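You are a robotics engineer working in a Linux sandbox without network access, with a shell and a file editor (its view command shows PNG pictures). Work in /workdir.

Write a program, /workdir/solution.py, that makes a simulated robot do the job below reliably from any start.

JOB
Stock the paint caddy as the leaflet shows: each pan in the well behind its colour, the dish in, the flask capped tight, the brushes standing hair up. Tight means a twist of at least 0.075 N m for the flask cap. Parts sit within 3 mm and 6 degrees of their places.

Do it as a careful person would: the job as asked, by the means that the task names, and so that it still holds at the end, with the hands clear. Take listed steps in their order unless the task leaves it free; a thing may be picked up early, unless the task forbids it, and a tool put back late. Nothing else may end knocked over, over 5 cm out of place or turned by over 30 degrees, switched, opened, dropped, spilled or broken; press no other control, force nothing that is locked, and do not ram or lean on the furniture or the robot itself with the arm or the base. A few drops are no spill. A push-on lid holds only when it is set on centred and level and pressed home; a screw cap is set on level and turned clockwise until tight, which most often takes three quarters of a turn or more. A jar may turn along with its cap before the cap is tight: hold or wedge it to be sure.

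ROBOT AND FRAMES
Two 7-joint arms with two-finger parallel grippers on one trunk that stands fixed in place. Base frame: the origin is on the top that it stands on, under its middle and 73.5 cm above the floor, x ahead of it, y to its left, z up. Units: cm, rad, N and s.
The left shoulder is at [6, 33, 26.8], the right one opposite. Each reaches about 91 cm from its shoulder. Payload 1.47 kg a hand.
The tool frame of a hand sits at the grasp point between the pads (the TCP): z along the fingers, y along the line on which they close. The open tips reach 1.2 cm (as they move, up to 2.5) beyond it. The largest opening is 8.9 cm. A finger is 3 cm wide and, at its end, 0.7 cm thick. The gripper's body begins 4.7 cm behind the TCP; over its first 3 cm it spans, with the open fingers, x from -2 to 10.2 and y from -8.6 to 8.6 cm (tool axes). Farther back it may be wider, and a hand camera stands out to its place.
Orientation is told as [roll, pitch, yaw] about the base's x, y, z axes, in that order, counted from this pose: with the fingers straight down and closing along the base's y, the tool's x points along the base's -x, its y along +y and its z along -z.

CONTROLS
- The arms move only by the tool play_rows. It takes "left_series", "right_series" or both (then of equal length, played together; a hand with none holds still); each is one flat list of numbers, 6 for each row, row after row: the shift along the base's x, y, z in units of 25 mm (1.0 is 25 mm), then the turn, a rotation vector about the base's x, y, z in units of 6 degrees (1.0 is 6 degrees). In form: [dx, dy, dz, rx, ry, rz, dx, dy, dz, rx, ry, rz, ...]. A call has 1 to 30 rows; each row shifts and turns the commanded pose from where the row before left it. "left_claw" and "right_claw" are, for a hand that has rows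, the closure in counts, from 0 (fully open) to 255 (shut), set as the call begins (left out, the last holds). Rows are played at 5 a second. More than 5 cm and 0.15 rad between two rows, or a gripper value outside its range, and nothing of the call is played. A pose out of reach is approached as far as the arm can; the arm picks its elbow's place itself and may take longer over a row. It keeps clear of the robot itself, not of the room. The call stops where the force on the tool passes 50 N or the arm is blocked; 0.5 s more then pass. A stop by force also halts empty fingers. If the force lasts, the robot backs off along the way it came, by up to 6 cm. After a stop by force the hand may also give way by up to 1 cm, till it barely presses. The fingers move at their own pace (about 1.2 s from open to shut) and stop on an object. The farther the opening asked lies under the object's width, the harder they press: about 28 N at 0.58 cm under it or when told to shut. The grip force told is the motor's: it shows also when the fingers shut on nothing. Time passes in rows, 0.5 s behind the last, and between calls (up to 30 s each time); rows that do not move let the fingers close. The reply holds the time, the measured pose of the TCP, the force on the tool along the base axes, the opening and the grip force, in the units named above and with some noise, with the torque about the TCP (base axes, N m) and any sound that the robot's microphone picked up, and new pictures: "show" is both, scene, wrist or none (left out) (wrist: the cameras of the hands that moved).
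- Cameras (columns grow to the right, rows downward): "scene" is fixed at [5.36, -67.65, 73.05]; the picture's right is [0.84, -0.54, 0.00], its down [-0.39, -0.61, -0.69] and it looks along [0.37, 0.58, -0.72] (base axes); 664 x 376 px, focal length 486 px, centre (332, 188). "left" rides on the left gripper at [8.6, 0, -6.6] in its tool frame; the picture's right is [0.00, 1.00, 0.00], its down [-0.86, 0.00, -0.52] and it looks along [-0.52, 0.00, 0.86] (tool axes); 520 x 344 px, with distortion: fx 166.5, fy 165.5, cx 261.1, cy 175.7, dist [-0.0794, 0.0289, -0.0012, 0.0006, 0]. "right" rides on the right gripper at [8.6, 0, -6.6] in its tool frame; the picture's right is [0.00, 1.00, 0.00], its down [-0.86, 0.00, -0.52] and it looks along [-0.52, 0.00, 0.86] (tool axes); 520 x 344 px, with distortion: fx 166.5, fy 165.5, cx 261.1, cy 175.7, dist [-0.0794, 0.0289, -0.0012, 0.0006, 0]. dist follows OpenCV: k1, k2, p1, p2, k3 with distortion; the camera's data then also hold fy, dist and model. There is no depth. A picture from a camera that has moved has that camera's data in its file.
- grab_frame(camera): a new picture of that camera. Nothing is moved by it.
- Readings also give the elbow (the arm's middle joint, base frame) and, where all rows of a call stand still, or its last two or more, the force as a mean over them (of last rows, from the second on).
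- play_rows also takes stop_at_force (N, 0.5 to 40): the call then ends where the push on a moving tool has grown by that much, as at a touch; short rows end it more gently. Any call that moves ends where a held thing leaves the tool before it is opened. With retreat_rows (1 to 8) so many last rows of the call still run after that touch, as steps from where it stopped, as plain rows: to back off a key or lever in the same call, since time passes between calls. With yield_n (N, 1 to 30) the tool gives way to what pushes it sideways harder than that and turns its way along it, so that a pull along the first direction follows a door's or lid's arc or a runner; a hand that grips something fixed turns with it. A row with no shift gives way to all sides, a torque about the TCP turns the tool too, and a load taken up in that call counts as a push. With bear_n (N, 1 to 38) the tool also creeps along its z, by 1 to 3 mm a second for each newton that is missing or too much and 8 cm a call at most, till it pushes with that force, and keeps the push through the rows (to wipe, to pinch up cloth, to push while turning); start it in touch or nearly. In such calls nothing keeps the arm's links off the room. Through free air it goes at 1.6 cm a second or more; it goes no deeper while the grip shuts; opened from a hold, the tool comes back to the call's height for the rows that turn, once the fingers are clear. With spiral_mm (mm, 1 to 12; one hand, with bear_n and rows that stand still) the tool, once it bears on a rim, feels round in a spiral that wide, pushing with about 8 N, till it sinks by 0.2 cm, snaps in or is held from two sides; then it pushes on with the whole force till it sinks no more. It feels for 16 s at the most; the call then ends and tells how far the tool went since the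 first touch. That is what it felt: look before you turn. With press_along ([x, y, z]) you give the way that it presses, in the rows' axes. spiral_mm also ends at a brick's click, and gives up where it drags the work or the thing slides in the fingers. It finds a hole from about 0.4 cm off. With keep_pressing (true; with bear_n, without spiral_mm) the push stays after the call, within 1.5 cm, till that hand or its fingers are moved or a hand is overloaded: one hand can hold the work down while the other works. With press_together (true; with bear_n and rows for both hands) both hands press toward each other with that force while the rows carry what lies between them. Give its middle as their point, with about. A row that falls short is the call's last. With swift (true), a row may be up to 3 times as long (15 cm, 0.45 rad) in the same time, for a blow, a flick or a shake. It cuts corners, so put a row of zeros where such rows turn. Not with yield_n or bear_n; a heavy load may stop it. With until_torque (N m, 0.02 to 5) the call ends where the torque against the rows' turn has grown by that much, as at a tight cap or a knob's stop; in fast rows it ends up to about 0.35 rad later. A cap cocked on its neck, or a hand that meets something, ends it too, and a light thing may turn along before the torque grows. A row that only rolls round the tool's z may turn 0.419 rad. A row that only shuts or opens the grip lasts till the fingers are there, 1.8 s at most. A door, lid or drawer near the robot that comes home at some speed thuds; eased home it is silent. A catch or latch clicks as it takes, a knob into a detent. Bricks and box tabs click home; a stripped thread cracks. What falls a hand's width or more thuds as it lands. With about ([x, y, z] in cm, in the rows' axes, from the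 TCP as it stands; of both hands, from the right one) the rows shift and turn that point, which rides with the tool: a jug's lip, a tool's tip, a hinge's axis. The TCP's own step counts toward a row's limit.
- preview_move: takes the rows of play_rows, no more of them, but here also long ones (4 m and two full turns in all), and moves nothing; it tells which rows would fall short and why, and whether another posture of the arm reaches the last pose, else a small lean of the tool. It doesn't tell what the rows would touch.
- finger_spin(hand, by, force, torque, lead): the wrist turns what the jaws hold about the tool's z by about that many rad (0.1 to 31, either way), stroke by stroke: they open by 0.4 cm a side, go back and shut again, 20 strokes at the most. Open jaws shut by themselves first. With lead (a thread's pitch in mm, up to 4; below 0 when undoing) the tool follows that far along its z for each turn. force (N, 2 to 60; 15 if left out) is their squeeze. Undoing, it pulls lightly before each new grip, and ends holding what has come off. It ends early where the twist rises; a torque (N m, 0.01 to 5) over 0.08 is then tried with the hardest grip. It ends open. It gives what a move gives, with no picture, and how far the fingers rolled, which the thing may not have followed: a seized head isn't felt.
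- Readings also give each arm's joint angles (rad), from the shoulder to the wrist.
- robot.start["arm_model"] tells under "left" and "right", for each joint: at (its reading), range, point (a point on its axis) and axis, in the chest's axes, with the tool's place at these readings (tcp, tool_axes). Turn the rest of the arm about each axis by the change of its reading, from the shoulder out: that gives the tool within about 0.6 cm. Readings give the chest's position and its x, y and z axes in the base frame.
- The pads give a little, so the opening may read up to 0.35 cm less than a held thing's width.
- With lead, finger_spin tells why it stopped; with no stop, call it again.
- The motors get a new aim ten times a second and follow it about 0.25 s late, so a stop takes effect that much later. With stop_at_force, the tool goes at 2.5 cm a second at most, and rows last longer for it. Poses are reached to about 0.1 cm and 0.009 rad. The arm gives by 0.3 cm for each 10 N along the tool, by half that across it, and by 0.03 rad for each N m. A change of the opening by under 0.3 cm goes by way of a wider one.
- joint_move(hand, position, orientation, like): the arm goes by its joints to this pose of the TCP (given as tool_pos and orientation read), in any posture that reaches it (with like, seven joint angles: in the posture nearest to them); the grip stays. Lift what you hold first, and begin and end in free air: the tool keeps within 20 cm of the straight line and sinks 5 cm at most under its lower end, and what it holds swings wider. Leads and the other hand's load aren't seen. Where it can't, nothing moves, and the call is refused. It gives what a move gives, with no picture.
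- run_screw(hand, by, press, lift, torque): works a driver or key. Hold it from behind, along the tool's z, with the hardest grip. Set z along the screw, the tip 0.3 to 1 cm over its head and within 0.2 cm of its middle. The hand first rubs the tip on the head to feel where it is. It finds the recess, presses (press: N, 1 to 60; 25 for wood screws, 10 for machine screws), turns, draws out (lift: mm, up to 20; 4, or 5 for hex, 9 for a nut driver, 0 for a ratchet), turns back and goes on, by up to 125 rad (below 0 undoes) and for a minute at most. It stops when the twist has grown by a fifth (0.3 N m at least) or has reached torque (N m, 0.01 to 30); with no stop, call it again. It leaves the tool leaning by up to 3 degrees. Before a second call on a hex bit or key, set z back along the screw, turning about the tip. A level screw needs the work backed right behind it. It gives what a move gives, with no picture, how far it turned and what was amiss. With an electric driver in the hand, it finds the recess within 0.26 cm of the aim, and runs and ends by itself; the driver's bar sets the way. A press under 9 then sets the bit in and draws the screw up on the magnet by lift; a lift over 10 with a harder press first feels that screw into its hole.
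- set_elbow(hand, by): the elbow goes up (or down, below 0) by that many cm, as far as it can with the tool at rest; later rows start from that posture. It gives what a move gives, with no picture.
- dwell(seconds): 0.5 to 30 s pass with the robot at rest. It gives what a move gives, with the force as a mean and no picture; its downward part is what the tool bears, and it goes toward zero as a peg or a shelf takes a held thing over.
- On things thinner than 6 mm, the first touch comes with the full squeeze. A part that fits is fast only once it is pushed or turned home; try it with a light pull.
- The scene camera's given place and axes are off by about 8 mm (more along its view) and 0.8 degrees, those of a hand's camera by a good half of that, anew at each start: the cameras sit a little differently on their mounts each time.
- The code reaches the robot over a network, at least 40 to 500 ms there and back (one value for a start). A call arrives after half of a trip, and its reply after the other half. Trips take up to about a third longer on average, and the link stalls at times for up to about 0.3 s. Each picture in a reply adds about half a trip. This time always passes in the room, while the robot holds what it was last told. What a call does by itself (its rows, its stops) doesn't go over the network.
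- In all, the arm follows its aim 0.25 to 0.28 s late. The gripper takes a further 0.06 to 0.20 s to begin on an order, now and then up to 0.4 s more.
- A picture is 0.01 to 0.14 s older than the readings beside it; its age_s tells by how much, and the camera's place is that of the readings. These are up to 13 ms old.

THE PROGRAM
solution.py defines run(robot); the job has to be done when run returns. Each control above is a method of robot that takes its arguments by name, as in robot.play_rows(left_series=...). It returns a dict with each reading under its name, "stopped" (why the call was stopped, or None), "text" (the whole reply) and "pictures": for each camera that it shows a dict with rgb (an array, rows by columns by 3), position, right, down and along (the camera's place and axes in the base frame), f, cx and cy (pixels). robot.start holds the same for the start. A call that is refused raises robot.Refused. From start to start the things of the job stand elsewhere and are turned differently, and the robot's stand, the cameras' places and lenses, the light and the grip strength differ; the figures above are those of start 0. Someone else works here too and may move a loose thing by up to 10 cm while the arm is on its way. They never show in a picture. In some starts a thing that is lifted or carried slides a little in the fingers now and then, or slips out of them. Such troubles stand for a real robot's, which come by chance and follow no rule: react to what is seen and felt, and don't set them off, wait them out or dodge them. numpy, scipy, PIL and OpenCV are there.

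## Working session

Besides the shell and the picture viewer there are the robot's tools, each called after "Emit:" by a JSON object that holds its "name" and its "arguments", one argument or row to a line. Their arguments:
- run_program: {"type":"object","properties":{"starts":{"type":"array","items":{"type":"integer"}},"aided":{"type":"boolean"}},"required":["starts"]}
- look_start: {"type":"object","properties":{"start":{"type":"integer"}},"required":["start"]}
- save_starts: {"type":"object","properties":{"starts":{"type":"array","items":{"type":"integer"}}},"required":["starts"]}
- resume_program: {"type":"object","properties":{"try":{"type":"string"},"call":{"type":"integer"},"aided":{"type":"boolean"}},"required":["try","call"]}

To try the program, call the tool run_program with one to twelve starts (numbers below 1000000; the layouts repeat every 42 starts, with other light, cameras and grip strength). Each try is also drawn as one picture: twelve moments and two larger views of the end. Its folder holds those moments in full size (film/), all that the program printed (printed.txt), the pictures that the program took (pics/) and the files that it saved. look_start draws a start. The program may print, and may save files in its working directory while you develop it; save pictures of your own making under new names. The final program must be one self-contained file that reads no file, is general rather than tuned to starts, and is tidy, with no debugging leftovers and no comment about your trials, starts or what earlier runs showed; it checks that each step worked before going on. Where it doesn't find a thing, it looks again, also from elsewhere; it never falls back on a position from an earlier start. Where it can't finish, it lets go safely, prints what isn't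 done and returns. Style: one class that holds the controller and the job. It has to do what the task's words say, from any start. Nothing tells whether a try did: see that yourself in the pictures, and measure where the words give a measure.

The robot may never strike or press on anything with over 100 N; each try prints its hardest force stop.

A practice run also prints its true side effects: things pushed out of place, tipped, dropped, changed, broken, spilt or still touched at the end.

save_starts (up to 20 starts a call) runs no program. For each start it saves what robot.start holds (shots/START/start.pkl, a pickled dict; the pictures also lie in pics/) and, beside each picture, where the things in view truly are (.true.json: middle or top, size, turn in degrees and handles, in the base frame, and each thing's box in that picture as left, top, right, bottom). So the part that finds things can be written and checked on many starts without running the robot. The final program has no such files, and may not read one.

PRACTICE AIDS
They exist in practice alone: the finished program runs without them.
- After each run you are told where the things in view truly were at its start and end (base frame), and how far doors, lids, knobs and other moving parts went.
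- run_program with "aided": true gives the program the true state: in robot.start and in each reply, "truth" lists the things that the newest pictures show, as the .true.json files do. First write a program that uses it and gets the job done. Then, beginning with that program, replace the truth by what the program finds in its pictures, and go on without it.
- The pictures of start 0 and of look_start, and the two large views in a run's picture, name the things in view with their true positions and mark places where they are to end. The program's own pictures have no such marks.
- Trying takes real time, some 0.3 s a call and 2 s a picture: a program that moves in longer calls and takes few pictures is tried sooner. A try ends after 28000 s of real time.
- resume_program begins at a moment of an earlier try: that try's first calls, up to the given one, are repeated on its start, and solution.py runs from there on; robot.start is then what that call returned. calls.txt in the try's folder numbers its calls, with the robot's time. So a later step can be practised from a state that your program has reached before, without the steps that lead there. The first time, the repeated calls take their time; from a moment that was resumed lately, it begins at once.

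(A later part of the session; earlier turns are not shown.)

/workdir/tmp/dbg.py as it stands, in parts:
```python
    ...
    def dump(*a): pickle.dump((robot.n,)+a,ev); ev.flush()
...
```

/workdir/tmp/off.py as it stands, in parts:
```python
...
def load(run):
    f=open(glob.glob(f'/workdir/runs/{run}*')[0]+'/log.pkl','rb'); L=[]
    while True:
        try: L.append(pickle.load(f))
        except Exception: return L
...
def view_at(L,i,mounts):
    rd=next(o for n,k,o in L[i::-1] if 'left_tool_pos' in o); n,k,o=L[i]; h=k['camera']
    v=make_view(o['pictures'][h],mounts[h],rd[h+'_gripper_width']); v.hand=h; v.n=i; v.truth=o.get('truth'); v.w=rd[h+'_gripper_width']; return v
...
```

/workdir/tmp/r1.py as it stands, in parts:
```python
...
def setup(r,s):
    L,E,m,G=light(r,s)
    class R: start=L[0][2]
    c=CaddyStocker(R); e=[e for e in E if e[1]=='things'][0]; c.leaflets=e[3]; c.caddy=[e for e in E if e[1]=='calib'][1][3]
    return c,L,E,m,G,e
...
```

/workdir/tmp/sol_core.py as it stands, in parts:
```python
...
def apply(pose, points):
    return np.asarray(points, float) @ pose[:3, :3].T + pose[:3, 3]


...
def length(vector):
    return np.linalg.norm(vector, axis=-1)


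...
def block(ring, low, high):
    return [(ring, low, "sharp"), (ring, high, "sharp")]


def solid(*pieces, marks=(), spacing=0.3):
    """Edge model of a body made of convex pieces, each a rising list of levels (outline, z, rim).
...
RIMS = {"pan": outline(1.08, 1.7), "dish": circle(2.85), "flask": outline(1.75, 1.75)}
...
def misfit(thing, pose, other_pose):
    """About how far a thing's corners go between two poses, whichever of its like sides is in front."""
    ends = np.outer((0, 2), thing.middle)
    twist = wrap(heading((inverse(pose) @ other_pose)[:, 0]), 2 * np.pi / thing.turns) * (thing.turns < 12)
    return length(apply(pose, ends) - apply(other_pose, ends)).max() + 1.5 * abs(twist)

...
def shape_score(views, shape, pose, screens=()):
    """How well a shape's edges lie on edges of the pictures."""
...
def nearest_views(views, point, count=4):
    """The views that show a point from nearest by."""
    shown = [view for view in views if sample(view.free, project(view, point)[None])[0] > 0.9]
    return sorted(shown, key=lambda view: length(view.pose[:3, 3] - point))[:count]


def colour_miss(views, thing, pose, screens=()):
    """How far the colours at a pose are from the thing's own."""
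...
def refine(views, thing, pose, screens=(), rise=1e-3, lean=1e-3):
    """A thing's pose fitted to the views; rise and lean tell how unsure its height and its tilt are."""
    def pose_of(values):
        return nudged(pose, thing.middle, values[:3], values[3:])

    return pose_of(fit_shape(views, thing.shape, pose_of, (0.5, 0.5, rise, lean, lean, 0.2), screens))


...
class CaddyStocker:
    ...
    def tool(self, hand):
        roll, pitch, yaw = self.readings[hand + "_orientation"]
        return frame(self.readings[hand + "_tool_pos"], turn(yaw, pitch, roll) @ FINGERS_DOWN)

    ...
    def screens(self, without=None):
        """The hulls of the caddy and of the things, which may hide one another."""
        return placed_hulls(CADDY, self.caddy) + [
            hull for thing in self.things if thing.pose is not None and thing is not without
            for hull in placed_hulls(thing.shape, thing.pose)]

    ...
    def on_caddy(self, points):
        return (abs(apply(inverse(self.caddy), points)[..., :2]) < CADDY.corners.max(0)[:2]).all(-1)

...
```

```bash
cd /workdir; cat src/6*.py src/7*.py src/99*.py; cat tmp/dbg.py
```

```text
    # ------------------------------------------------------------ planning

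    def elbow_room(self, hand, stance):
        """How far a stance keeps out of the zone around the other arm's base."""
        return min(length(stance[:2] - arm.base) for other, arm in self.arms.items() if other != hand) - 22

    def strain(self, hand, stance, opening, without=None):
        """A cost for standing there with cramped fingers and joints; infinite if it will not do.

        A hand that has its load already makes do with less room than was planned for.
        """
        pose = tool_frame(stance)
        least_gap, least_play = (0.1, -0.05) if self.arms[hand].load else (0.25, -0.02)
        key = (hand, opening, without is None, *np.round(pose[:3], 2).ravel())
        if key not in self.strains:
            self.strains[key], room = np.inf, self.elbow_room(hand, stance)
            failed = any(other == hand and length((stance - bad)[:3]) < 1.5 and length(wrap((stance - bad)[3:])) < 0.1
                         for other, bad in self.failed_stances)
            gap = -1 if failed or room < 0 else self.gap(hand_shape(opening), pose, without)
            play = upright_posture(self.arms[hand], stance)[1] if gap > least_gap else -1
            if play > least_play and self.way_up(hand, stance, TRANSIT_HEIGHTS[hand])[1] is not None:
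                self.strains[key] = (1.5 * max(0.7 - gap, 0) + 15 * max(0.12 - play, 0) + 0.5 * max(4 - room, 0)
                                     + 0.03 * (self.polar(hand, stance)[4] - np.pi) ** 2)
        return self.strains[key]

    def free_place(self, thing):
        """The place on the table, among those where things stood, with the most room for a hand."""
        area = cv2.convexHull(np.float32(self.bare_places or [self.caddy[:2, 3]]))
        places = [np.array([x, y]) for x in np.arange(16, 46, 1.5) for y in np.arange(-70, 20, 1.5)
                  if cv2.pointPolygonTest(area, (x, y), True) > -1.5]
        edges = np.vstack([apply(pose, shape.points)[:, :2] for shape, pose in self.obstacles(thing)])

        def merit(place):
            radius = length(place - self.arms["right"].base)
            room = -99 if self.on_caddy(np.r_[place, 0]) else min(length(edges - place).min(), 9)
            return room - 0.5 * max(26 - radius, 0) - 0.02 * radius

        return max(places, key=merit)

    def goals(self, thing, grasp, place):
        """Poses that a held thing can be given, with costs: in its seat, or else at a place on the table.

        There it may stand upright or lie on its side, which is half the way up from its head.
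        """
        if place is None:
            seat = self.seat(thing) @ frame(UP * THREAD_LENGTH * (thing.kind == "cap"))
            return [(0, seat @ frame(axes=turn(yaw))) for yaw in np.arange(thing.turns) * 2 * np.pi / thing.turns]
        goals, line = [], tool_frame(grasp.stance)[:3, 1] @ grasp.squared[:3, :3]
        for quarter, yaw in itertools.product((0, 1, -1), np.arange(12) * np.pi / 6):
            goal = frame((*place, 0), turn(yaw) @ spun(quarter * ON_SIDE * line)) @ frame(-thing.middle)
            if bool(quarter) == (thing.kind == "brush") or (quarter and grasp.squared[2, 2] < -0.5):
                goals.append((3.0 * abs(quarter), grounded(thing.shape, goal)))
        return goals

    def best_setting(self, hand, thing, grasp, hold, place):
        """The cost, the goal and the stance with which a held thing is best set down, or None."""
        ways, opening = [], round(grasp.width + RELEASE_ROOM, 1)
        for cost, goal in self.goals(thing, grasp, place):
            stance = stance_of(goal @ inverse(hold))
            if not (0.6 if place is None and thing.kind == "brush" else -0.7) < stance[3] < 1.45:
                continue
            fall = max(0.15 - apply(tool_frame(stance), hand_shape(opening).corners)[:, 2].min(), 0)
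            if fall < 0.8 and (place is None or self.gap(thing.shape, frame(UP) @ goal, thing) > 1):
                stance, goal = raised(stance, fall), frame(fall * UP) @ goal
                cost += pitch_cost(stance[3]) + 3 * fall + self.strain(hand, stance, opening, thing)
                ways += [(cost, goal, stance)] if np.isfinite(cost) else []
        return min(ways, key=lambda way: way[0], default=None)

    def plan(self, thing):
        """The best hand and grasp to bring a thing to its seat or else to a free place, and that place; or None."""
        self.strains = {}
        handy = "left" if thing.kind == "brush" else "right"
        ways = [(grasp.cost + 3 * (hand != handy), hand, grasp) for grasp in list_grasps(thing) for hand in HANDS]
        ways.sort(key=lambda way: way[0])
        best, free = (np.inf, None), self.free_place(thing)
        staged = thing.pose[2, 2] > 0.9 and length(thing.pose[:2, 3] - free) < 2
        for place, detour in ((None, 0), (free, 6))[:1 if staged else 2]:
            for cost, hand, grasp in ways:
                if cost + detour > best[0] - (3 if thing.kind == "brush" and not detour else 1):
                    break
                cost += detour + self.strain(hand, grasp.stance, grasp.opening)
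                if cost < best[0] - 0.5:
                    hold = inverse(tool_frame(grasp.stance)) @ grasp.squared
                    setting = self.best_setting(hand, thing, grasp, hold, place)
                    if setting and cost + setting[0] < best[0]:
                        best = (cost + setting[0], (hand, grasp, place))
        return best[1]

    # ------------------------------------------------------------ handling

    def back_off(self, hand):
        self.move(hand, [backed(self.stance(hand), STAND_OFF)])

    def pick(self, hand, thing, grasp):
        """Look at the thing from close by, then take hold of it; tells whether it is held."""
        arm, planned = self.arms[hand], thing.pose
        self.make_way(hand)
        if not self.travel(hand, backed(grasp.stance, STAND_OFF), grasp.opening):
            self.failed_stances.append((hand, grasp.stance))
            return False
        self.note(thing, self.find_again([self.look(hand)], thing))
        if thing.pose is None:
            return False
        stance = stance_of(thing.pose @ inverse(planned) @ tool_frame(grasp.stance))
        self.move(hand, [backed(stance, STAND_OFF - 1), stance], stop_at_force=6)
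        there = length(self.tool(hand)[:3, 3] - stance[:3]) < (0.3 if self.readings["stopped"] else 0.6)
        if there:
            self.grip(hand, 0)
        if not there or not self.holds(hand, thing):
            self.failed_stances.append((hand, grasp.stance))
            self.grip(hand, grasp.opening)
            self.back_off(hand)
            return False
        if thing.kind == "cap" and thing.last_place[2] > thing.seat[2, 3]:
            self.take_reply(hand, self.robot.finger_spin(hand=hand, by=-30.0, lead=-THREAD_PITCH_MM))
            stance, self.cap_is_tight = self.stance(hand), False
        short = apply(inverse(self.tool(hand)), stance[:3]) * (1, 0, 1)
        hold = frame(short) @ inverse(tool_frame(grasp.stance)) @ grasp.squared
        arm.hold = fit_hold(self.look(hand), thing, hold, grasp.anchor, sideways=True)
        arm.load, arm.grasp, thing.pose = thing, grasp, None
        return True

    def lower(self, hand, stance, sink, feel):
        """Lower the load to a stance through a rim that is sink above it; tells whether it bears there.

        Where it stops short it is pressed, and if asked felt for in a spiral.
        """
        arm = self.arms[hand]
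        self.move(hand, [raised(stance, sink + 0.5)], stop_at_force=10)
        if not arm.load or self.move(hand, [raised(stance, -0.8)], step=0.25, stop_at_force=3):
            return False
        for options in ({}, {"spiral_mm": 4})[:1 + feel]:
            if sink and arm.load and self.tool(hand)[2, 3] > stance[2] + 0.3:
                self.play(hand, [self.stance(hand)] * round(2 + 4 * sink), bear_n=8, press_along=[0, 0, -1], **options)
        return bool(arm.load) and self.tool(hand)[2, 3] < stance[2] + max(0.4, sink / 2)

    def put(self, hand, place):
        """Bring the load into its seat, or to a place on the table, and keep hold of it; tells whether it is there.

        After two misses the aim goes round the seat in small steps.
        """
        arm, thing = self.arms[hand], self.arms[hand].load
        sink, found_at = thing.sink if place is None else 0.0, -2
        for attempt in range(8):
            self.strains = {}
            setting = arm.load and self.best_setting(hand, thing, arm.grasp, arm.hold, place)
            if not setting:
                return False
            _, goal, stance = setting
            goal, hover = inverse(self.caddy) @ goal, raised(stance, sink + 1.5)
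            change = hover - self.stance(hand)
            near = length(change[:2]) < 1.5 and length(wrap(change[3:])) < 0.2
            if not (self.move(hand, [hover]) if near else self.travel(hand, hover)):
                self.failed_stances += [(hand, stance)] if arm.load else []
                continue
            view = self.look(hand)
            arm.hold = fit_hold(view, thing, arm.hold, arm.grasp.anchor, sideways=False)
            tracked = place is not None or self.track_caddy([view], placed_hulls(thing.shape, view.tool @ arm.hold))
            if not tracked and attempt != found_at + 1:
                found_at = attempt if self.find_caddy(hand) else found_at
                continue
            aim = frame(turn(2.4 * attempt)[:, 0] * 0.2 * (attempt > 1)) @ self.caddy @ goal @ inverse(arm.hold)
            if self.lower(hand, stance_of(aim), sink, feel=attempt > 0 and thing.kind != "brush"):
                return True
            self.move(hand, [raised(self.stance(hand), hover[2] - self.stance(hand)[2])])
        return False

    def let_go(self, hand):
        """Ease the jaws, so that a brush settles between them, then open them."""
        arm = self.arms[hand]
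        thing, arm.load, width = arm.load, None, max(arm.grasp.width, self.opening(hand))
        if thing.kind == "brush":
            self.grip(hand, self.opening(hand) + 0.32)
        self.grip(hand, width + RELEASE_ROOM)

    def set_aside(self, hand):
        """Put the load on a free place, or else lower it where it is, and let go."""
        arm, thing = self.arms[hand], self.arms[hand].load
        staged = self.put(hand, self.free_place(thing))
        if arm.load and not staged:
            self.move(hand, [raised(self.stance(hand), -self.stance(hand)[2])], stop_at_force=3)
        if arm.load:
            self.note(thing, grounded(thing.shape, self.tool(hand) @ arm.hold) if staged else None)
            self.let_go(hand)
            self.back_off(hand)

    def tighten(self, hand, cap):
        """Screw the cap down until a fresh grip finds it tight at once; tells whether it does."""
        anchor = apply(self.seat(cap), cap.middle)
        grip = grasp_stance(anchor + (THREAD_LENGTH - 0.4) * UP, 0, self.stance(hand)[4], cap.widths[0], 0)
        self.move(hand, [grip], stop_at_force=5)
        for _ in range(4):
            reply = self.robot.finger_spin(hand=hand, by=24.0, torque=CAP_TORQUE, lead=THREAD_PITCH_MM)
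            self.take_reply(hand, reply)
            if "torque" in (reply["stopped"] or "") and abs(reply["fingers rolled"]) < 0.3:
                return True
        return False

    def deliver(self, hand, direct):
        """Put the load in its seat and check it there; set it aside if it is to be or has to be grasped anew."""
        arm, thing = self.arms[hand], self.arms[hand].load
        square = -0.45 < self.opening(hand) - arm.grasp.width < 0.25
        if direct and square and self.put(hand, None):
            self.let_go(hand)
            if thing.kind == "cap":
                self.cap_is_tight = self.tighten(hand, thing)
            self.note(thing, self.seat(thing))
            self.back_off(hand)
            views = [self.look(hand)]
            if not (self.track_caddy(views) and self.shows_seated(views, thing, thing.pose) and thing.done):
                self.review(thing.last_place)
        elif arm.load:
            self.set_aside(hand)

    def stock(self, thing):
        """Bring one thing to its seat, trying again after what goes wrong on the way."""
        self.failed_stances = []
        for _ in range(12):
            if thing.pose is None:
                self.search(thing)
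            way = None if thing.done or thing.pose is None else self.plan(thing)
            if way is None:
                return
            hand, grasp, place = way
            if self.pick(hand, thing, grasp):
                self.deliver(hand, direct=place is None)
            elif thing.pose is not None:
                self.review(thing.last_place)

    def stock_all(self):
        """Go through the leaflet's steps and inspect the caddy; what is amiss then gets a second round."""
        flask = next(thing for thing in self.things if thing.kind == "flask")
        for _ in range(2):
            for thing in self.missing():
                self.search(thing)
            for kind, step in itertools.groupby(self.things, lambda thing: thing.kind):
                for thing in list(step) * 2 if kind != "cap" or flask.done else ():
                    self.stock(thing)
            self.review(self.caddy[:3, 3])
            if all(thing.done for thing in self.things):
                return

    def work(self):
        try:
            if self.survey():
                self.stock_all()
        except self.robot.Refused as refusal:
            print(f"The robot refused a move: {refusal}")
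        for hand in HANDS:
            if self.arms[hand].load:
                self.set_aside(hand)
            self.park(hand)
        for thing in self.things:
            if not thing.done:
                print(f"Not done: the {thing.name} is not {'screwed tight' if thing.kind == 'cap' else 'in its place'}.")


def run(robot):
    CaddyStocker(robot).work()


def instrument(robot,c):
    import pickle,traceback,time
    np.set_printoptions(suppress=True,precision=2,linewidth=250)
    ev=open('ev.pkl','wb'); last={}
    def P(*a): print('[%d %.0fs]'%(robot.n,c.readings['t']),*a)
    def pp(p): return None if p is None else (p[:3,3],round(float(np.degrees(heading(p[:,0]))),1),'tilt',round(float(np.degrees(lean_of(p))),1))
    def tr(name):
        T=robot.truth or []; key=name.replace(' pan',' paint pan')
        return [(t['centre'],t['yaw'],t['tilt']) for t in T if t['name'].endswith(key)]
    def hook(name,fn,pre=None):
        if not hasattr(c,name): return
        old=getattr(c,name)
        def new(*a,**k):
            if pre: pre(*a,**k)
            t=time.process_time(); r=old(*a,**k); last['dt']=time.process_time()-t
            try: fn(r,*a,**k)
            except Exception: traceback.print_exc()
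            return r
        setattr(c,name,new)
    def dump(*a): pickle.dump((robot.n,)+a,ev); ev.flush()
    def snap(): return {t.name:(t.pose,t.done,t.last_place) for t in c.things}
    def state(tag='state'): dump(tag,c.caddy,c.leaflets,snap())
    hook('find_caddy',lambda r,h,**k:(P('CADDY',h,k,len(r),pp(c.caddy),c.arms[h].mount.round(3).tolist()),dump('calib',h,c.caddy,c.arms[h].mount)))
    hook('survey',lambda r:(P('found; missing',[t.name for t in c.things if t.pose is None],'leaflets',[pp(p)[:2] for p in c.leaflets]),dump('things',{t.name:t.pose for t in c.things},c.leaflets)))
    def rv(r,spot=None):
        ch=[]
        for t in c.things:
            p,d,_=last['snap'][t.name]
            if (p is None)!=(t.pose is None) or d!=t.done or (p is not None and misfit(t,p,t.pose)>.5 and not d): ch.append((t.name,None if t.pose is None else (t.last_place,pp(t.pose)[1:]),t.done,tr(t.name)))
        P('REVIEW',spot,'changed',ch,'missing',[t.name for t in c.missing()],'dt %.1f'%last['dt']); state()
    hook('review',rv,lambda spot=None:(last.update(snap=snap()),dump('before',c.caddy,c.leaflets,snap(),spot)))
    hook('plan',lambda r,t,*a,**k:P('PLAN',t.name,None if r is None else (r[0],c.polar(r[0],r[1].stance),r[1].width,float(r[1].opening),'' if r[2] is None else ('STAGE',r[2])),'dt %.1f'%last['dt']))
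    hook('travel',lambda r,h,t,*a:None if r else P('  travel FAILED',h,t,c.stance(h),c.readings['stopped'],robot.refused))
    def fa(r,v,t):
        p0=t.pose; p=p0 if r is None else r; sc=c.screens(t)
        if len(v)==1 or r is None: P('  again',t.name,'ok' if r is not None else 'LOST',len(v),apply(p,t.middle),'d',(p-p0)[:2,3],'sc %.2f miss %.2f'%(shape_score(v,t.shape,p,sc),colour_miss(v,t,p,sc)),tr(t.name)); dump('again',t.name,p0,r)
    hook('find_again',fa)
    hook('pick',lambda r,h,t,g:None if r else P('  pick FAILED w',c.opening(h),c.tool(h)[:3,3],c.readings['stopped']))
    g=globals(); old_fit=g['fit_hold']
    def mh(v,t,h0,anchor,sideways):
        r=old_fit(v,t,h0,anchor,sideways); ac=np.cross(v.tool[:3,1],UP); pt=t.middle*(t.kind!='brush')
        d=apply(v.tool@r,pt)-apply(v.tool@h0,pt); a=spin_of(r[:3,:3]@h0[:3,:3].T)[1]; T=tr(t.name)
        e=(T[0][0]-apply(v.tool@r,t.middle)) if T else None
        P('  hold','A' if sideways else 'B',np.array([d@ac,d[2]]),'%.1f deg'%np.degrees(a),'sc %.2f'%shape_score([v],t.shape,v.tool@r),'' if e is None else ('true-est',np.array([e@ac,e@v.tool[:3,1],e[2]]),T[0][2])); dump('hold',t.name,h0,r,sideways)
        return r
    g['fit_hold']=mh
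    hook('track_caddy',lambda r,*a:(P('  caddy',r if r else 'UNTRACKED',pp(c.caddy)[:2]) if not r or length((c.caddy-last.get('cad',c.caddy))[:2,3])>.08 else None,last.update(cad=c.caddy)))
    hook('lower',lambda r,h,s,d,**k:P('  lower',r if r else 'FAILED','err',c.tool(h)[:3,3]-s[:3],'pitch %.2f'%s[3],'SPIRAL' if 'spiral_mm' in robot.last[1] else 'PRESS' if 'bear_n' in robot.last[1] else '',(c.readings['stopped'] or '')[32:70]))
    hook('put',lambda r,h,*a:None if r else P('  put FAILED w',c.opening(h),c.readings['stopped']))
    hook('set_aside',lambda r,h:P('  SET ASIDE'))
    def mp(r,v,t,seat):
        if t.pose is None and not r: return
        sc=c.screens(t); p=refine(v,t,seat,sc,rise=.15,lean=.05)
        if len(v)==1 or not r or t.pose is None: P('  placed',t.name,r if r else 'UNSEATED',len(v),'off %.2f'%misfit(t,p,seat),'sc %.2f miss %.2f'%(shape_score(v,t.shape,p,sc),colour_miss(v,t,p,sc)),'seat',apply(seat,t.middle),tr(t.name))
        if len(v)==1: dump('placed',t.name,seat,p); state()
    hook('shows_seated',mp)
    hook('tighten',lambda r,h,t:P('  tighten',r,c.readings['stopped'],c.readings.get('fingers rolled'),c.readings.get('strokes'),c.tool(h)[:3,3]))
    return P,tr,hook,dump,state
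```

```bash
cd /workdir; cat tmp/off.py; echo ------; cat tmp/r2.py; echo ------; cat tmp/r3.py; echo -----; cat tmp/r1.py; echo ----; cat tmp/v.py; cat tmp/odd.sh; ls runs; df -h /workdir | tail -1
```

```text
import sys,pickle,glob,json; sys.path.insert(0,'/workdir/tmp')
from sol_core import *
np.set_printoptions(suppress=True,precision=3,linewidth=200)
def load(run):
    f=open(glob.glob(f'/workdir/runs/{run}*')[0]+'/log.pkl','rb'); L=[]
    while True:
        try: L.append(pickle.load(f))
        except Exception: return L
def views_of(L,mounts=None):
    V=[]; rd=L[0][2]
    for i,(n,k,o) in enumerate(L):
        if 'left_tool_pos' in o: rd=o
        if n=='grab_frame':
            h=k['camera']; v=make_view(o['pictures'][h],np.zeros(6) if mounts is None else mounts[h],rd[h+'_gripper_width']); v.hand=h; v.n=i; v.truth=o.get('truth'); v.w=rd[h+'_gripper_width']; V.append(v)
    return V
def crop(v,P,items=(),size=(90,70),k=5,gain=None):
    c=project(v,np.array(P,float)); c=np.round(c)
    im=cv2.getRectSubPix(v.rgb,size,tuple(c)); im=cv2.resize(im,None,fx=k,fy=k,interpolation=cv2.INTER_CUBIC)
    im=np.clip(im*(gain or 1),0,255).astype(np.uint8)[:,:,::-1].copy()
    for shape,pose in items:
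        pts,_=visible_edges(v,shape,pose)
        for u in (project(v,apply(pose,pts))-c+(np.array(size)-1)/2+.5)*k-.5: cv2.circle(im,tuple(np.round(u).astype(int).tolist()),1,(0,255,0),-1)
    im=im[::-1,::-1].copy(); cv2.putText(im,str(v.n),(3,14),0,.5,(0,255,255)); return im
def mont(ims,cols,out='/workdir/tmp/a.png'):
    ims=list(ims)
    while len(ims)%cols: ims.append(ims[0]*0)
    cv2.imwrite(out,np.vstack([np.hstack(ims[i:i+cols]) for i in range(0,len(ims),cols)]))
def sc(items,mk):
    t=[]
    for v,pose in items:
        p,n=visible_edges(v,mk,pose); a,b=edge_strength(v,project(v,apply(pose,p)),n); t.append(a/(a+.15))
    return np.concatenate(t).mean()
def fitd(groups,mk,d0,s=.05,n=900,z=0):
    "groups: [(views,(x,y,yaw))]"
    k=len(groups)*3
    def poses(x): return [frame((x[3*i],x[3*i+1],z),turn(x[3*i+2])) for i in range(len(groups))]
    def f(x): return -sc([(v,P) for (vs,_),P in zip(groups,poses(x)) for v in vs],mk(*x[k:]))
    x=np.r_[np.concatenate([g[1] for g in groups]),d0]; best=f(x); rng=np.random.default_rng(0)
    for it in range(n):
        y=x.copy(); i=rng.integers(len(x),size=2); y[i]+=rng.normal(size=2)*s*(1-it/n/1.1)*np.where((i%3==2)&(i<k),.3,1); v=f(y)
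        if v<best: best,x=v,y
    print(x,best); return mk(*x[k:]),poses(x)
def truth(s):
    T={}
    for f in sorted(glob.glob(f'/workdir/shots/{s%42}/pics/*.true.json')):
        d=json.load(open(f)); d=d if isinstance(d,list) else d.get('things',d)
        for t in d: T[t['name']]=t
    return T
def loadrun(r,s):
    d=f'/workdir/runs/{r}_start{s}'; L=load(f'{r}_start{s}/'[:-1]+'') if 0 else None
    f=open(d+'/log.pkl','rb'); L=[]
    while True:
        try: L.append(pickle.load(f))
        except Exception: break
    return L,d
class LazyViews(list):
    pass
def view_at(L,i,mounts):
    rd=next(o for n,k,o in L[i::-1] if 'left_tool_pos' in o); n,k,o=L[i]; h=k['camera']
    v=make_view(o['pictures'][h],mounts[h],rd[h+'_gripper_width']); v.hand=h; v.n=i; v.truth=o.get('truth'); v.w=rd[h+'_gripper_width']; return v
def light(r,s):
    L,d=loadrun(r,s); E=[]; f=open(d+'/ev.pkl','rb')
    while True:
        try: E.append(pickle.load(f))
        except Exception: break
    m={'left':np.zeros(6),'right':np.zeros(6)}
    for e in E:
        if e[1]=='calib': m[e[2]]=e[4]
    return L,E,m,[i for i,x in enumerate(L) if x[0]=='grab_frame']
------
"track_caddy shares, true and aliased; seat checks, true and empty"
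from r1 import *
for a in sys.argv[1:]:
    r,s=a.split('_'); c,L,E,m,G,e=setup(r,s); T={t.name:t for t in c.things}; hold=None
    for i,ev in enumerate(E):
        if ev[1]=='hold' and not ev[5]: hold=ev
        if ev[1]=='placed' and E[i+1][1]=='state':
            _,_,cad,leaf,st=E[i+1]; c.caddy=cad; t=T[ev[2]]
            for k,(p,d,lp) in st.items(): T[k].pose=p; T[k].done=d; T[k].last_place=None if p is None else apply(p,T[k].middle)
            t.pose=None; v=view_at(L,hold[0],m); sc=[*c.screens(),*placed_hulls(t.shape,v.tool@hold[4])]
            true=fit_caddy([v],cad,.5,screens=sc)[2:]; al=[]
            for dx,dy in ((2.8,0),(-2.8,0),(5.6,0),(0,5.6),(0,-5.6),(6,0)):
                c.caddy=cad@frame((dx,dy,0)); sc2=[*placed_hulls(CADDY,c.caddy),*sc[1:]]
                g=fit_caddy([v],c.caddy,.5,screens=sc2)[2:]; al.append((round(g[0]/max(g[1],1),2),g))
            c.caddy=cad; t.pose=c.seat(t); v2=view_at(L,ev[0],m); after=fit_caddy([v2],cad,.5,screens=c.screens())[2:]
            ok=c.shows_seated([v2],t,c.seat(t)); scr=c.screens(t); p=refine([v2],t,t.pose,scr,rise=.15,lean=.05)
            emp=[u.name for u in c.things if not u.done and u is not t and c.shows_seated([v2],u,c.seat(u))]
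            print(s,t.name,'hover',true,'alias',max(al)[1],'after',after,'seated',ok,'%.2f %.2f miss %.2f'%(shape_score([v2],t.shape,p,scr),misfit(t,p,t.pose),colour_miss([v2],t,p,scr)),'FALSE+' if emp else '',*emp,flush=True)
------
"seat checks on empty seats; colour of the marks"
from r1 import *
def merit(c,vs,u):
    scr=c.screens(u); seat=c.seat(u)
    if u.kind=='brush':
        leans=np.linspace(-0.08,0.08,17); p=scan_shape(vs,u.shape,[seat]+[nudged(seat,UP,spin=(x,y,0)) for x in leans for y in leans],np.zeros((1,3)),scr)
    else: p=refine(vs,u,seat,scr,rise=.15,lean=.05)
    return '%s %.2f/%.2f/%.2f'%(u.name.replace(' pan',''),shape_score(vs,u.shape,p,scr),colour_miss(vs,u,p,scr),misfit(u,p,seat))
for a in sys.argv[1:]:
    r,s=a.split('_'); c,L,E,m,G,e=setup(r,s); T={t.name:t for t in c.things}; hold=None
    for k in (4,8):
        vs=[view_at(L,i,m) for i in G[k+4:k+8]]; print(s,'4 views:',[merit(c,vs,u) for u in c.things if c.shows_seated(vs,u)])
    out=[]
    for i,ev in enumerate(E):
        if ev[1]=='placed' and E[i+1][1]=='state':
            _,_,cad,leaf,st=E[i+1]; c.caddy=cad; t=T[ev[2]]
            for k,(p,d,lp) in st.items(): T[k].pose=p; T[k].done=d; T[k].last_place=None if p is None else apply(p,T[k].middle)
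            t.pose=c.seat(t); v2=view_at(L,ev[0],m)
            out+=[merit(c,[v2],u) for u in c.things if not u.done and u is not t and c.shows_seated([v2],u)]
    print(s,'1 view',out,flush=True)
-----
"regression of the first survey"
from v import *
import time, sol_core as S
def setup(r,s):
    L,E,m,G=light(r,s)
    class R: start=L[0][2]
    c=CaddyStocker(R); e=[e for e in E if e[1]=='things'][0]; c.leaflets=e[3]; c.caddy=[e for e in E if e[1]=='calib'][1][3]
    return c,L,E,m,G,e
if __name__=='__main__':
  for a in sys.argv[1:]:
    r,s=a.split('_'); c,L,E,m,G,e=setup(r,s); vs=[view_at(L,i,m) for i in G if i<=e[0]]
    t0=time.time(); c.find_things(vs,map_grid(),False); dt=time.time()-t0
    d={t.name:(None if t.pose is None or e[2][t.name] is None else round(misfit(t,t.pose,e[2][t.name]),2)) for t in c.things}
    sc=[]
    for t in c.things:
        if t.pose is not None:
            near=nearest_views(vs,t.last_place); sc.append((round(float(shape_score(near,t.shape,t.pose,c.screens(t))-.7*colour_miss(near,t,t.pose,c.screens(t))),2),t.name))
    print(a,'%.0fs'%dt,'diff',{k:v and float(v) for k,v in d.items() if v is None or v>.15},'worst',sorted(sc)[:4],flush=True)
    T=[v for k,v in truth(int(s)).items() if 'brush' in k]; t=c.things[-1]
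    if T: print('   red brush err new',(t.last_place-T[0]['centre'])@t.pose[:3,:3],'old',(apply(e[2][t.name],t.middle)-T[0]['centre'])@t.pose[:3,:3])
----
import sys; sys.path.insert(0,'/workdir/tmp')
from off import *
def getrun(r,s):
    L,d=loadrun(r,s); E=[]
    f=open(d+'/ev.pkl','rb')
    while True:
        try: E.append(pickle.load(f))
        except Exception: break
    mounts={'left':np.zeros(6),'right':np.zeros(6)}
    for e in E:
        if e[1]=='calib': mounts[e[2]]=e[4]
    return L,E,views_of(L,mounts),mounts
def full(v,k=1,items=()):
    im=np.clip(v.rgb,0,255).astype(np.uint8)[:,:,::-1].copy()
    if k!=1: im=cv2.resize(im,None,fx=k,fy=k,interpolation=cv2.INTER_CUBIC)
    for shape,pose in items:
        pts,_=visible_edges(v,shape,pose)
        for u in (project(v,apply(pose,pts))+.5)*k-.5: cv2.circle(im,tuple(np.round(u).astype(int).tolist()),1,(0,255,0),-1)
    im=im[::-1,::-1].copy(); cv2.putText(im,str(v.n),(3,14),0,.5,(0,255,255)); return im
def texts(L,a,b):
    for i in range(a,b+1):
        n,k,o=L[i]; kk={x:(y if not isinstance(y,list) or len(y)<8 else len(y)//6) for x,y in k.items()}
        h='left' if any('left' in str(x) for x in list(k.keys())+[k.get('hand',''),k.get('camera','')]) else 'right'
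        print(i,n,kk,*( [o['t'],o[h+'_tool_pos'],'F',o[h+'_wrist_force'],'M',o[h+'_moment'],'w',o[h+'_gripper_width'],o[h+'_grip_force'],o['stopped'],o.get('sound','')] if h+'_tool_pos' in o else []))
if __name__=='__main__':
    r,s=sys.argv[1],sys.argv[2]; L,E,V,m=getrun(r,s)
    a,b=map(int,sys.argv[3:5]); texts(L,a,b)
    ims=[full(v) for v in V if a<=v.n<=b]
    if ims: mont(ims,min(3,len(ims)))
#!/bin/bash
# odd lines of a run
grep -E "FAILED|LOST|UNSEATED|UNTRACKED|REVIEW|SET ASIDE|STAGE|None|STOP|SOUND|REFUSED|PRESS|SPIRAL|CRASH|Error|Not done|END|found;" /workdir/runs/$1/printed.txt | sed 's/array(//g; s/he force on the tool changed by as muc.*//; s/np.False_/F/g; s/np.True_/T/g' | cut -c1-${2:-230}
002_start1
005_start0
006_start0
007_start5
008_start5
009_start5
010_start0
011_start12
011_start19
011_start2
011_start23
011_start27
011_start5
012_start2
013_start2
014_start2
015_start0
015_start12
015_start19
015_start23
015_start5
015_start7
016_start43
016_start47
016_start54
016_start57
016_start67
016_start74
017_start57
018_start47
018_start50
018_start54
018_start57
018_start63
018_start74
/dev/vda        252G  4.2G   77G   6% /
```

```bash
cd /workdir/tmp; cat > s1.py <<'EOF'
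"seat features in recorded reviews"
from r1 import *
rows=[]
for a in sys.argv[1:]:
    r,s=a.split('_'); c,L,E,m,G,e=setup(r,s); T={t.name:t for t in c.things}; cnt=0
    for i,ev in enumerate(E):
        if ev[1]!='before' or ev[5] is None: continue
        end=next((x for x in E[i+1:] if x[1]=='state'),None)
        if end is None: break
        c.caddy=end[2]
        if not c.on_caddy(np.array(ev[5])): continue
        cnt+=1
        if cnt>7: break
        idx=[g for g in G if ev[0]<g<=end[0]][:4]; vs=[view_at(L,g,m) for g in idx]
        tru={}
        for v in vs:
            for t in v.truth or []: tru[t['name']]=t
        st={}
        for t in c.things:
            k=[x for n,x in tru.items() if n.endswith(t.name.replace(' pan',' paint pan'))]
            seat=c.seat(t); on=None
            if k: on=bool(length(np.array(k[0]['centre'])-apply(seat,t.middle))<.45 and k[0]['tilt']<6)
            st[t.name]=(on,k[0] if k else None); t.pose=seat if on else None; t.last_place=apply(seat,t.middle)
        for t in c.things:
            if t.kind not in RIMS: continue
            seat=c.seat(t); near=nearest_views(vs,t.last_place); scr=c.screens(t)
            if len(near)<2: continue
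            p=refine(near,t,seat,scr,rise=.15,lean=.05); rim=solid(block(RIMS[t.kind],t.sink,t.sink+.03))
            row=dict(run=a,n=ev[0],name=t.name,on=st[t.name][0],sc=shape_score(near,t.shape,p,scr),sc0=shape_score(near,t.shape,seat,scr),rim=shape_score(near,rim,seat,scr),miss=colour_miss(near,t,p,scr),off=misfit(t,p,seat),z=vs[0].tool[2,3],idx=idx,tr=st[t.name][1])
            rows.append(row)
pickle.dump(rows,open('s1_%s.pkl'%sys.argv[1],'wb'))
EOF
(python3 s1.py 018_47 018_50 018_54 > /dev/null &) ; python3 s1.py 018_57 018_63 018_74; sleep 20; cat > s2.py <<'EOF'
import pickle,glob,numpy as np
rows=[r for f in glob.glob('s1_*.pkl') for r in pickle.load(open(f,'rb'))]
for on in (True,False,None):
    R=[r for r in rows if r['on']==on]; print(on,len(R))
    if not R: continue
    for k in ('sc','sc0','rim','miss','off'): print('  ',k,np.percentile([r[k] for r in R],[0,2,10,50,90,98,100]).round(2))
    print('   d',np.percentile([r['sc']-r['rim'] for r in R],[0,2,10,50,90,98,100]).round(2))
print('true seated weak')
for r in rows:
    if r['on'] and (r['sc']<.33 or r['sc']-r['rim']<-.05 or r['miss']>.4 or r['off']>.3): print(r['run'],r['n'],r['name'],*['%s %.2f'%(k,r[k]) for k in('sc','sc0','rim','miss','off','z')])
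print('empty strong')
for r in rows:
    if not r['on'] and (r['miss']<.6 and r['sc']>.2): print(r['run'],r['n'],r['name'],r['on'],*['%s %.2f'%(k,r[k]) for k in('sc','sc0','rim','miss','off','z')])
EOF
python3 s2.py
```

```text
True 375
   sc [0.2  0.29 0.38 0.45 0.55 0.6  0.62]
   sc0 [0.19 0.28 0.35 0.43 0.53 0.58 0.59]
   rim [0.17 0.24 0.35 0.46 0.52 0.55 0.56]
   miss [0.01 0.01 0.02 0.06 0.2  0.42 0.46]
   off [0.03 0.05 0.08 0.14 0.22 0.34 0.47]
   d [-0.14 -0.11 -0.07  0.01  0.1   0.16  0.29]
False 99
   sc [-0.05 -0.02  0.04  0.25  0.33  0.37  0.39]
   sc0 [-0.06 -0.06 -0.03  0.08  0.28  0.3   0.31]
   rim [0.4  0.48 0.51 0.56 0.63 0.7  0.72]
   miss [0.13 0.14 0.18 0.53 0.86 1.22 1.28]
   off [0.04 0.06 0.08 0.21 0.27 0.3  0.32]
   d [-0.7  -0.68 -0.6  -0.3  -0.21 -0.18 -0.17]
None 0
true seated weak
018_47 491 flask sc 0.20 sc0 0.19 rim 0.17 miss 0.39 off 0.24 z 20.98
018_47 506 flask sc 0.31 sc0 0.26 rim 0.22 miss 0.19 off 0.39 z 20.97
018_50 444 red pan sc 0.44 sc0 0.44 rim 0.55 miss 0.15 off 0.22 z 21.06
018_50 444 brown pan sc 0.41 sc0 0.40 rim 0.53 miss 0.10 off 0.11 z 21.06
018_50 444 green pan sc 0.44 sc0 0.39 rim 0.49 miss 0.06 off 0.19 z 21.06
018_50 444 flask sc 0.30 sc0 0.29 rim 0.21 miss 0.46 off 0.35 z 21.06
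018_50 472 red pan sc 0.43 sc0 0.41 rim 0.50 miss 0.06 off 0.14 z 21.07
018_50 472 grey pan sc 0.39 sc0 0.39 rim 0.48 miss 0.01 off 0.14 z 21.07
018_50 472 green pan sc 0.41 sc0 0.35 rim 0.51 miss 0.06 off 0.15 z 21.07
018_50 472 teal pan sc 0.41 sc0 0.41 rim 0.49 miss 0.04 off 0.09 z 21.07
018_50 472 flask sc 0.30 sc0 0.29 rim 0.28 miss 0.44 off 0.30 z 21.07
018_50 501 red pan sc 0.43 sc0 0.39 rim 0.49 miss 0.05 off 0.16 z 21.06
018_50 501 grey pan sc 0.40 sc0 0.38 rim 0.48 miss 0.01 off 0.08 z 21.06
018_50 501 brown pan sc 0.47 sc0 0.45 rim 0.52 miss 0.09 off 0.09 z 21.06
018_50 501 green pan sc 0.41 sc0 0.37 rim 0.51 miss 0.06 off 0.14 z 21.06
018_50 501 flask sc 0.28 sc0 0.28 rim 0.30 miss 0.43 off 0.29 z 21.06
018_50 530 red pan sc 0.43 sc0 0.39 rim 0.50 miss 0.06 off 0.13 z 21.00
018_50 530 grey pan sc 0.39 sc0 0.39 rim 0.50 miss 0.01 off 0.20 z 21.00
018_50 530 green pan sc 0.43 sc0 0.39 rim 0.52 miss 0.06 off 0.12 z 21.00
018_50 530 teal pan sc 0.42 sc0 0.42 rim 0.52 miss 0.04 off 0.05 z 21.00
018_50 530 flask sc 0.29 sc0 0.29 rim 0.28 miss 0.43 off 0.31 z 21.00
018_50 559 red pan sc 0.45 sc0 0.42 rim 0.52 miss 0.06 off 0.12 z 21.03
018_50 559 grey pan sc 0.43 sc0 0.40 rim 0.49 miss 0.01 off 0.10 z 21.03
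018_50 559 brown pan sc 0.47 sc0 0.42 rim 0.53 miss 0.09 off 0.10 z 21.03
018_50 559 green pan sc 0.43 sc0 0.39 rim 0.53 miss 0.06 off 0.14 z 21.03
018_50 559 teal pan sc 0.42 sc0 0.43 rim 0.52 miss 0.04 off 0.12 z 21.03
018_50 559 flask sc 0.30 sc0 0.29 rim 0.28 miss 0.44 off 0.31 z 21.03
018_50 588 red pan sc 0.42 sc0 0.38 rim 0.49 miss 0.05 off 0.17 z 21.06
018_50 588 grey pan sc 0.45 sc0 0.42 rim 0.50 miss 0.01 off 0.10 z 21.06
018_50 588 green pan sc 0.42 sc0 0.39 rim 0.52 miss 0.06 off 0.10 z 21.06
018_50 588 teal pan sc 0.43 sc0 0.43 rim 0.49 miss 0.04 off 0.09 z 21.06
018_50 588 flask sc 0.29 sc0 0.28 rim 0.27 miss 0.43 off 0.31 z 21.06
018_54 444 red pan sc 0.40 sc0 0.38 rim 0.46 miss 0.13 off 0.09 z 20.98
018_54 444 flask sc 0.28 sc0 0.28 rim 0.25 miss 0.30 off 0.38 z 20.98
018_54 459 red pan sc 0.40 sc0 0.37 rim 0.46 miss 0.16 off 0.13 z 20.98
018_54 459 orange pan sc 0.34 sc0 0.33 rim 0.43 miss 0.27 off 0.18 z 20.98
018_54 459 yellow pan sc 0.39 sc0 0.34 rim 0.40 miss 0.45 off 0.19 z 20.98
018_54 459 flask sc 0.28 sc0 0.28 rim 0.25 miss 0.34 off 0.31 z 20.98
018_57 535 brown pan sc 0.44 sc0 0.40 rim 0.50 miss 0.10 off 0.17 z 20.80
018_57 535 green pan sc 0.42 sc0 0.38 rim 0.50 miss 0.11 off 0.17 z 20.80
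018_57 535 flask sc 0.32 sc0 0.31 rim 0.27 miss 0.38 off 0.35 z 20.80
018_57 562 red pan sc 0.43 sc0 0.44 rim 0.50 miss 0.05 off 0.19 z 20.85
018_57 562 green pan sc 0.44 sc0 0.43 rim 0.49 miss 0.02 off 0.12 z 20.85
018_57 562 flask sc 0.35 sc0 0.32 rim 0.30 miss 0.18 off 0.37 z 20.85
018_57 586 orange pan sc 0.38 sc0 0.36 rim 0.43 miss 0.07 off 0.23 z 20.87
018_57 586 flask sc 0.36 sc0 0.34 rim 0.33 miss 0.18 off 0.43 z 20.87
018_57 611 grey pan sc 0.40 sc0 0.39 rim 0.48 miss 0.01 off 0.11 z 21.06
018_57 611 flask sc 0.32 sc0 0.31 rim 0.32 miss 0.35 off 0.36 z 21.06
018_57 651 red pan sc 0.43 sc0 0.43 rim 0.50 miss 0.04 off 0.20 z 20.83
018_57 651 orange pan sc 0.36 sc0 0.34 rim 0.42 miss 0.06 off 0.17 z 20.83
018_57 651 flask sc 0.36 sc0 0.32 rim 0.34 miss 0.20 off 0.47 z 20.83
018_57 678 red pan sc 0.40 sc0 0.40 rim 0.46 miss 0.04 off 0.09 z 20.80
018_57 678 grey pan sc 0.38 sc0 0.36 rim 0.44 miss 0.01 off 0.19 z 20.80
018_57 678 brown pan sc 0.38 sc0 0.34 rim 0.46 miss 0.08 off 0.18 z 20.80
018_57 678 green pan sc 0.40 sc0 0.36 rim 0.47 miss 0.01 off 0.18 z 20.80
018_57 678 flask sc 0.31 sc0 0.30 rim 0.30 miss 0.41 off 0.33 z 20.80
018_57 707 grey pan sc 0.38 sc0 0.36 rim 0.43 miss 0.01 off 0.17 z 20.70
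018_57 707 brown pan sc 0.39 sc0 0.37 rim 0.46 miss 0.07 off 0.18 z 20.70
018_57 707 teal pan sc 0.41 sc0 0.38 rim 0.48 miss 0.01 off 0.16 z 20.70
018_57 707 flask sc 0.30 sc0 0.30 rim 0.32 miss 0.41 off 0.29 z 20.70
018_63 467 red pan sc 0.43 sc0 0.41 rim 0.50 miss 0.12 off 0.11 z 21.00
018_63 467 flask sc 0.28 sc0 0.26 rim 0.24 miss 0.10 off 0.34 z 21.00
018_63 483 purple pan sc 0.44 sc0 0.46 rim 0.50 miss 0.03 off 0.10 z 20.99
018_63 483 red pan sc 0.45 sc0 0.47 rim 0.52 miss 0.19 off 0.24 z 20.99
018_63 483 orange pan sc 0.44 sc0 0.40 rim 0.50 miss 0.20 off 0.23 z 20.99
018_63 483 brown pan sc 0.39 sc0 0.37 rim 0.51 miss 0.11 off 0.09 z 20.99
018_63 483 green pan sc 0.41 sc0 0.40 rim 0.50 miss 0.08 off 0.09 z 20.99
018_63 483 flask sc 0.31 sc0 0.30 rim 0.25 miss 0.42 off 0.25 z 20.99
018_63 510 red pan sc 0.44 sc0 0.45 rim 0.52 miss 0.20 off 0.19 z 21.03
018_63 510 orange pan sc 0.44 sc0 0.41 rim 0.50 miss 0.20 off 0.22 z 21.03
018_63 510 brown pan sc 0.41 sc0 0.41 rim 0.52 miss 0.12 off 0.10 z 21.03
018_63 510 green pan sc 0.42 sc0 0.40 rim 0.50 miss 0.11 off 0.16 z 21.03
018_63 510 flask sc 0.29 sc0 0.28 rim 0.22 miss 0.41 off 0.31 z 21.03
018_63 539 orange pan sc 0.44 sc0 0.41 rim 0.49 miss 0.18 off 0.26 z 20.98
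018_63 539 brown pan sc 0.40 sc0 0.38 rim 0.48 miss 0.12 off 0.11 z 20.98
018_63 539 green pan sc 0.43 sc0 0.39 rim 0.53 miss 0.11 off 0.13 z 20.98
018_63 539 flask sc 0.30 sc0 0.29 rim 0.21 miss 0.40 off 0.17 z 20.98
018_63 568 red pan sc 0.46 sc0 0.48 rim 0.52 miss 0.20 off 0.18 z 21.03
018_63 568 orange pan sc 0.44 sc0 0.42 rim 0.52 miss 0.21 off 0.20 z 21.03
018_63 568 yellow pan sc 0.45 sc0 0.44 rim 0.51 miss 0.26 off 0.14 z 21.03
018_63 568 brown pan sc 0.38 sc0 0.35 rim 0.50 miss 0.12 off 0.10 z 21.03
018_63 568 green pan sc 0.44 sc0 0.40 rim 0.52 miss 0.11 off 0.10 z 21.03
018_63 568 flask sc 0.30 sc0 0.29 rim 0.22 miss 0.37 off 0.19 z 21.03
018_63 597 red pan sc 0.48 sc0 0.45 rim 0.54 miss 0.21 off 0.16 z 21.05
018_63 597 orange pan sc 0.45 sc0 0.44 rim 0.51 miss 0.20 off 0.22 z 21.05
018_63 597 brown pan sc 0.40 sc0 0.36 rim 0.49 miss 0.12 off 0.10 z 21.05
018_63 597 green pan sc 0.41 sc0 0.39 rim 0.52 miss 0.11 off 0.12 z 21.05
018_63 597 flask sc 0.31 sc0 0.31 rim 0.23 miss 0.38 off 0.17 z 21.05
018_63 626 brown pan sc 0.39 sc0 0.39 rim 0.51 miss 0.12 off 0.11 z 21.05
018_63 626 green pan sc 0.44 sc0 0.42 rim 0.50 miss 0.11 off 0.11 z 21.05
018_63 626 flask sc 0.29 sc0 0.27 rim 0.24 miss 0.38 off 0.15 z 21.05
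018_74 194 orange pan sc 0.43 sc0 0.41 rim 0.48 miss 0.09 off 0.14 z 13.99
018_74 259 orange pan sc 0.41 sc0 0.39 rim 0.55 miss 0.09 off 0.10 z 14.03
018_74 293 orange pan sc 0.41 sc0 0.38 rim 0.51 miss 0.10 off 0.06 z 13.98
empty strong
018_47 65 pink pan False sc 0.26 sc0 0.13 rim 0.61 miss 0.53 off 0.27 z 14.00
018_47 65 black pan False sc 0.21 sc0 0.18 rim 0.54 miss 0.54 off 0.14 z 14.00
018_47 79 pink pan False sc 0.26 sc0 0.15 rim 0.61 miss 0.55 off 0.25 z 13.99
018_47 79 black pan False sc 0.21 sc0 0.18 rim 0.55 miss 0.53 off 0.10 z 13.99
018_50 338 orange pan False sc 0.23 sc0 0.11 rim 0.54 miss 0.55 off 0.29 z 14.04
018_54 444 grey pan False sc 0.23 sc0 0.11 rim 0.40 miss 0.51 off 0.24 z 20.98
018_54 459 grey pan False sc 0.23 sc0 0.11 rim 0.41 miss 0.51 off 0.22 z 20.98
018_74 169 grey pan False sc 0.25 sc0 -0.06 rim 0.56 miss 0.50 off 0.26 z 14.05
018_74 169 brown pan False sc 0.26 sc0 -0.02 rim 0.55 miss 0.13 off 0.24 z 14.05
018_74 169 beige pan False sc 0.32 sc0 0.01 rim 0.55 miss 0.18 off 0.31 z 14.05
018_74 194 grey pan False sc 0.26 sc0 -0.03 rim 0.55 miss 0.49 off 0.26 z 13.99
018_74 194 brown pan False sc 0.30 sc0 -0.01 rim 0.54 miss 0.16 off 0.26 z 13.99
018_74 194 beige pan False sc 0.32 sc0 0.05 rim 0.52 miss 0.20 off 0.24 z 13.99
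018_74 215 black pan False sc 0.22 sc0 -0.05 rim 0.57 miss 0.50 off 0.28 z 14.03
018_74 215 grey pan False sc 0.28 sc0 -0.01 rim 0.57 miss 0.51 off 0.27 z 14.03
018_74 215 brown pan False sc 0.22 sc0 0.04 rim 0.54 miss 0.17 off 0.19 z 14.03
018_74 215 beige pan False sc 0.37 sc0 0.05 rim 0.54 miss 0.21 off 0.27 z 14.03
018_74 237 grey pan False sc 0.26 sc0 -0.02 rim 0.55 miss 0.51 off 0.28 z 14.02
018_74 237 brown pan False sc 0.28 sc0 -0.03 rim 0.54 miss 0.13 off 0.25 z 14.02
018_74 237 beige pan False sc 0.32 sc0 0.05 rim 0.53 miss 0.20 off 0.26 z 14.02
018_74 259 black pan False sc 0.22 sc0 0.00 rim 0.59 miss 0.49 off 0.25 z 14.03
018_74 259 grey pan False sc 0.23 sc0 -0.01 rim 0.57 miss 0.50 off 0.24 z 14.03
018_74 259 brown pan False sc 0.28 sc0 0.01 rim 0.54 miss 0.14 off 0.25 z 14.03
018_74 259 beige pan False sc 0.35 sc0 0.06 rim 0.55 miss 0.24 off 0.26 z 14.03
018_74 293 black pan False sc 0.22 sc0 -0.02 rim 0.58 miss 0.50 off 0.27 z 13.98
018_74 293 grey pan False sc 0.29 sc0 0.01 rim 0.56 miss 0.50 off 0.27 z 13.98
018_74 293 brown pan False sc 0.28 sc0 0.02 rim 0.54 miss 0.15 off 0.23 z 13.98
018_74 293 beige pan False sc 0.34 sc0 0.06 rim 0.58 miss 0.24 off 0.23 z 13.98
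018_74 327 black pan False sc 0.23 sc0 -0.04 rim 0.59 miss 0.51 off 0.27 z 14.02
018_74 327 grey pan False sc 0.28 sc0 -0.02 rim 0.58 miss 0.49 off 0.26 z 14.02
018_74 327 brown pan False sc 0.27 sc0 0.02 rim 0.57 miss 0.15 off 0.23 z 14.02
018_74 327 beige pan False sc 0.35 sc0 0.07 rim 0.54 miss 0.17 off 0.26 z 14.02
```

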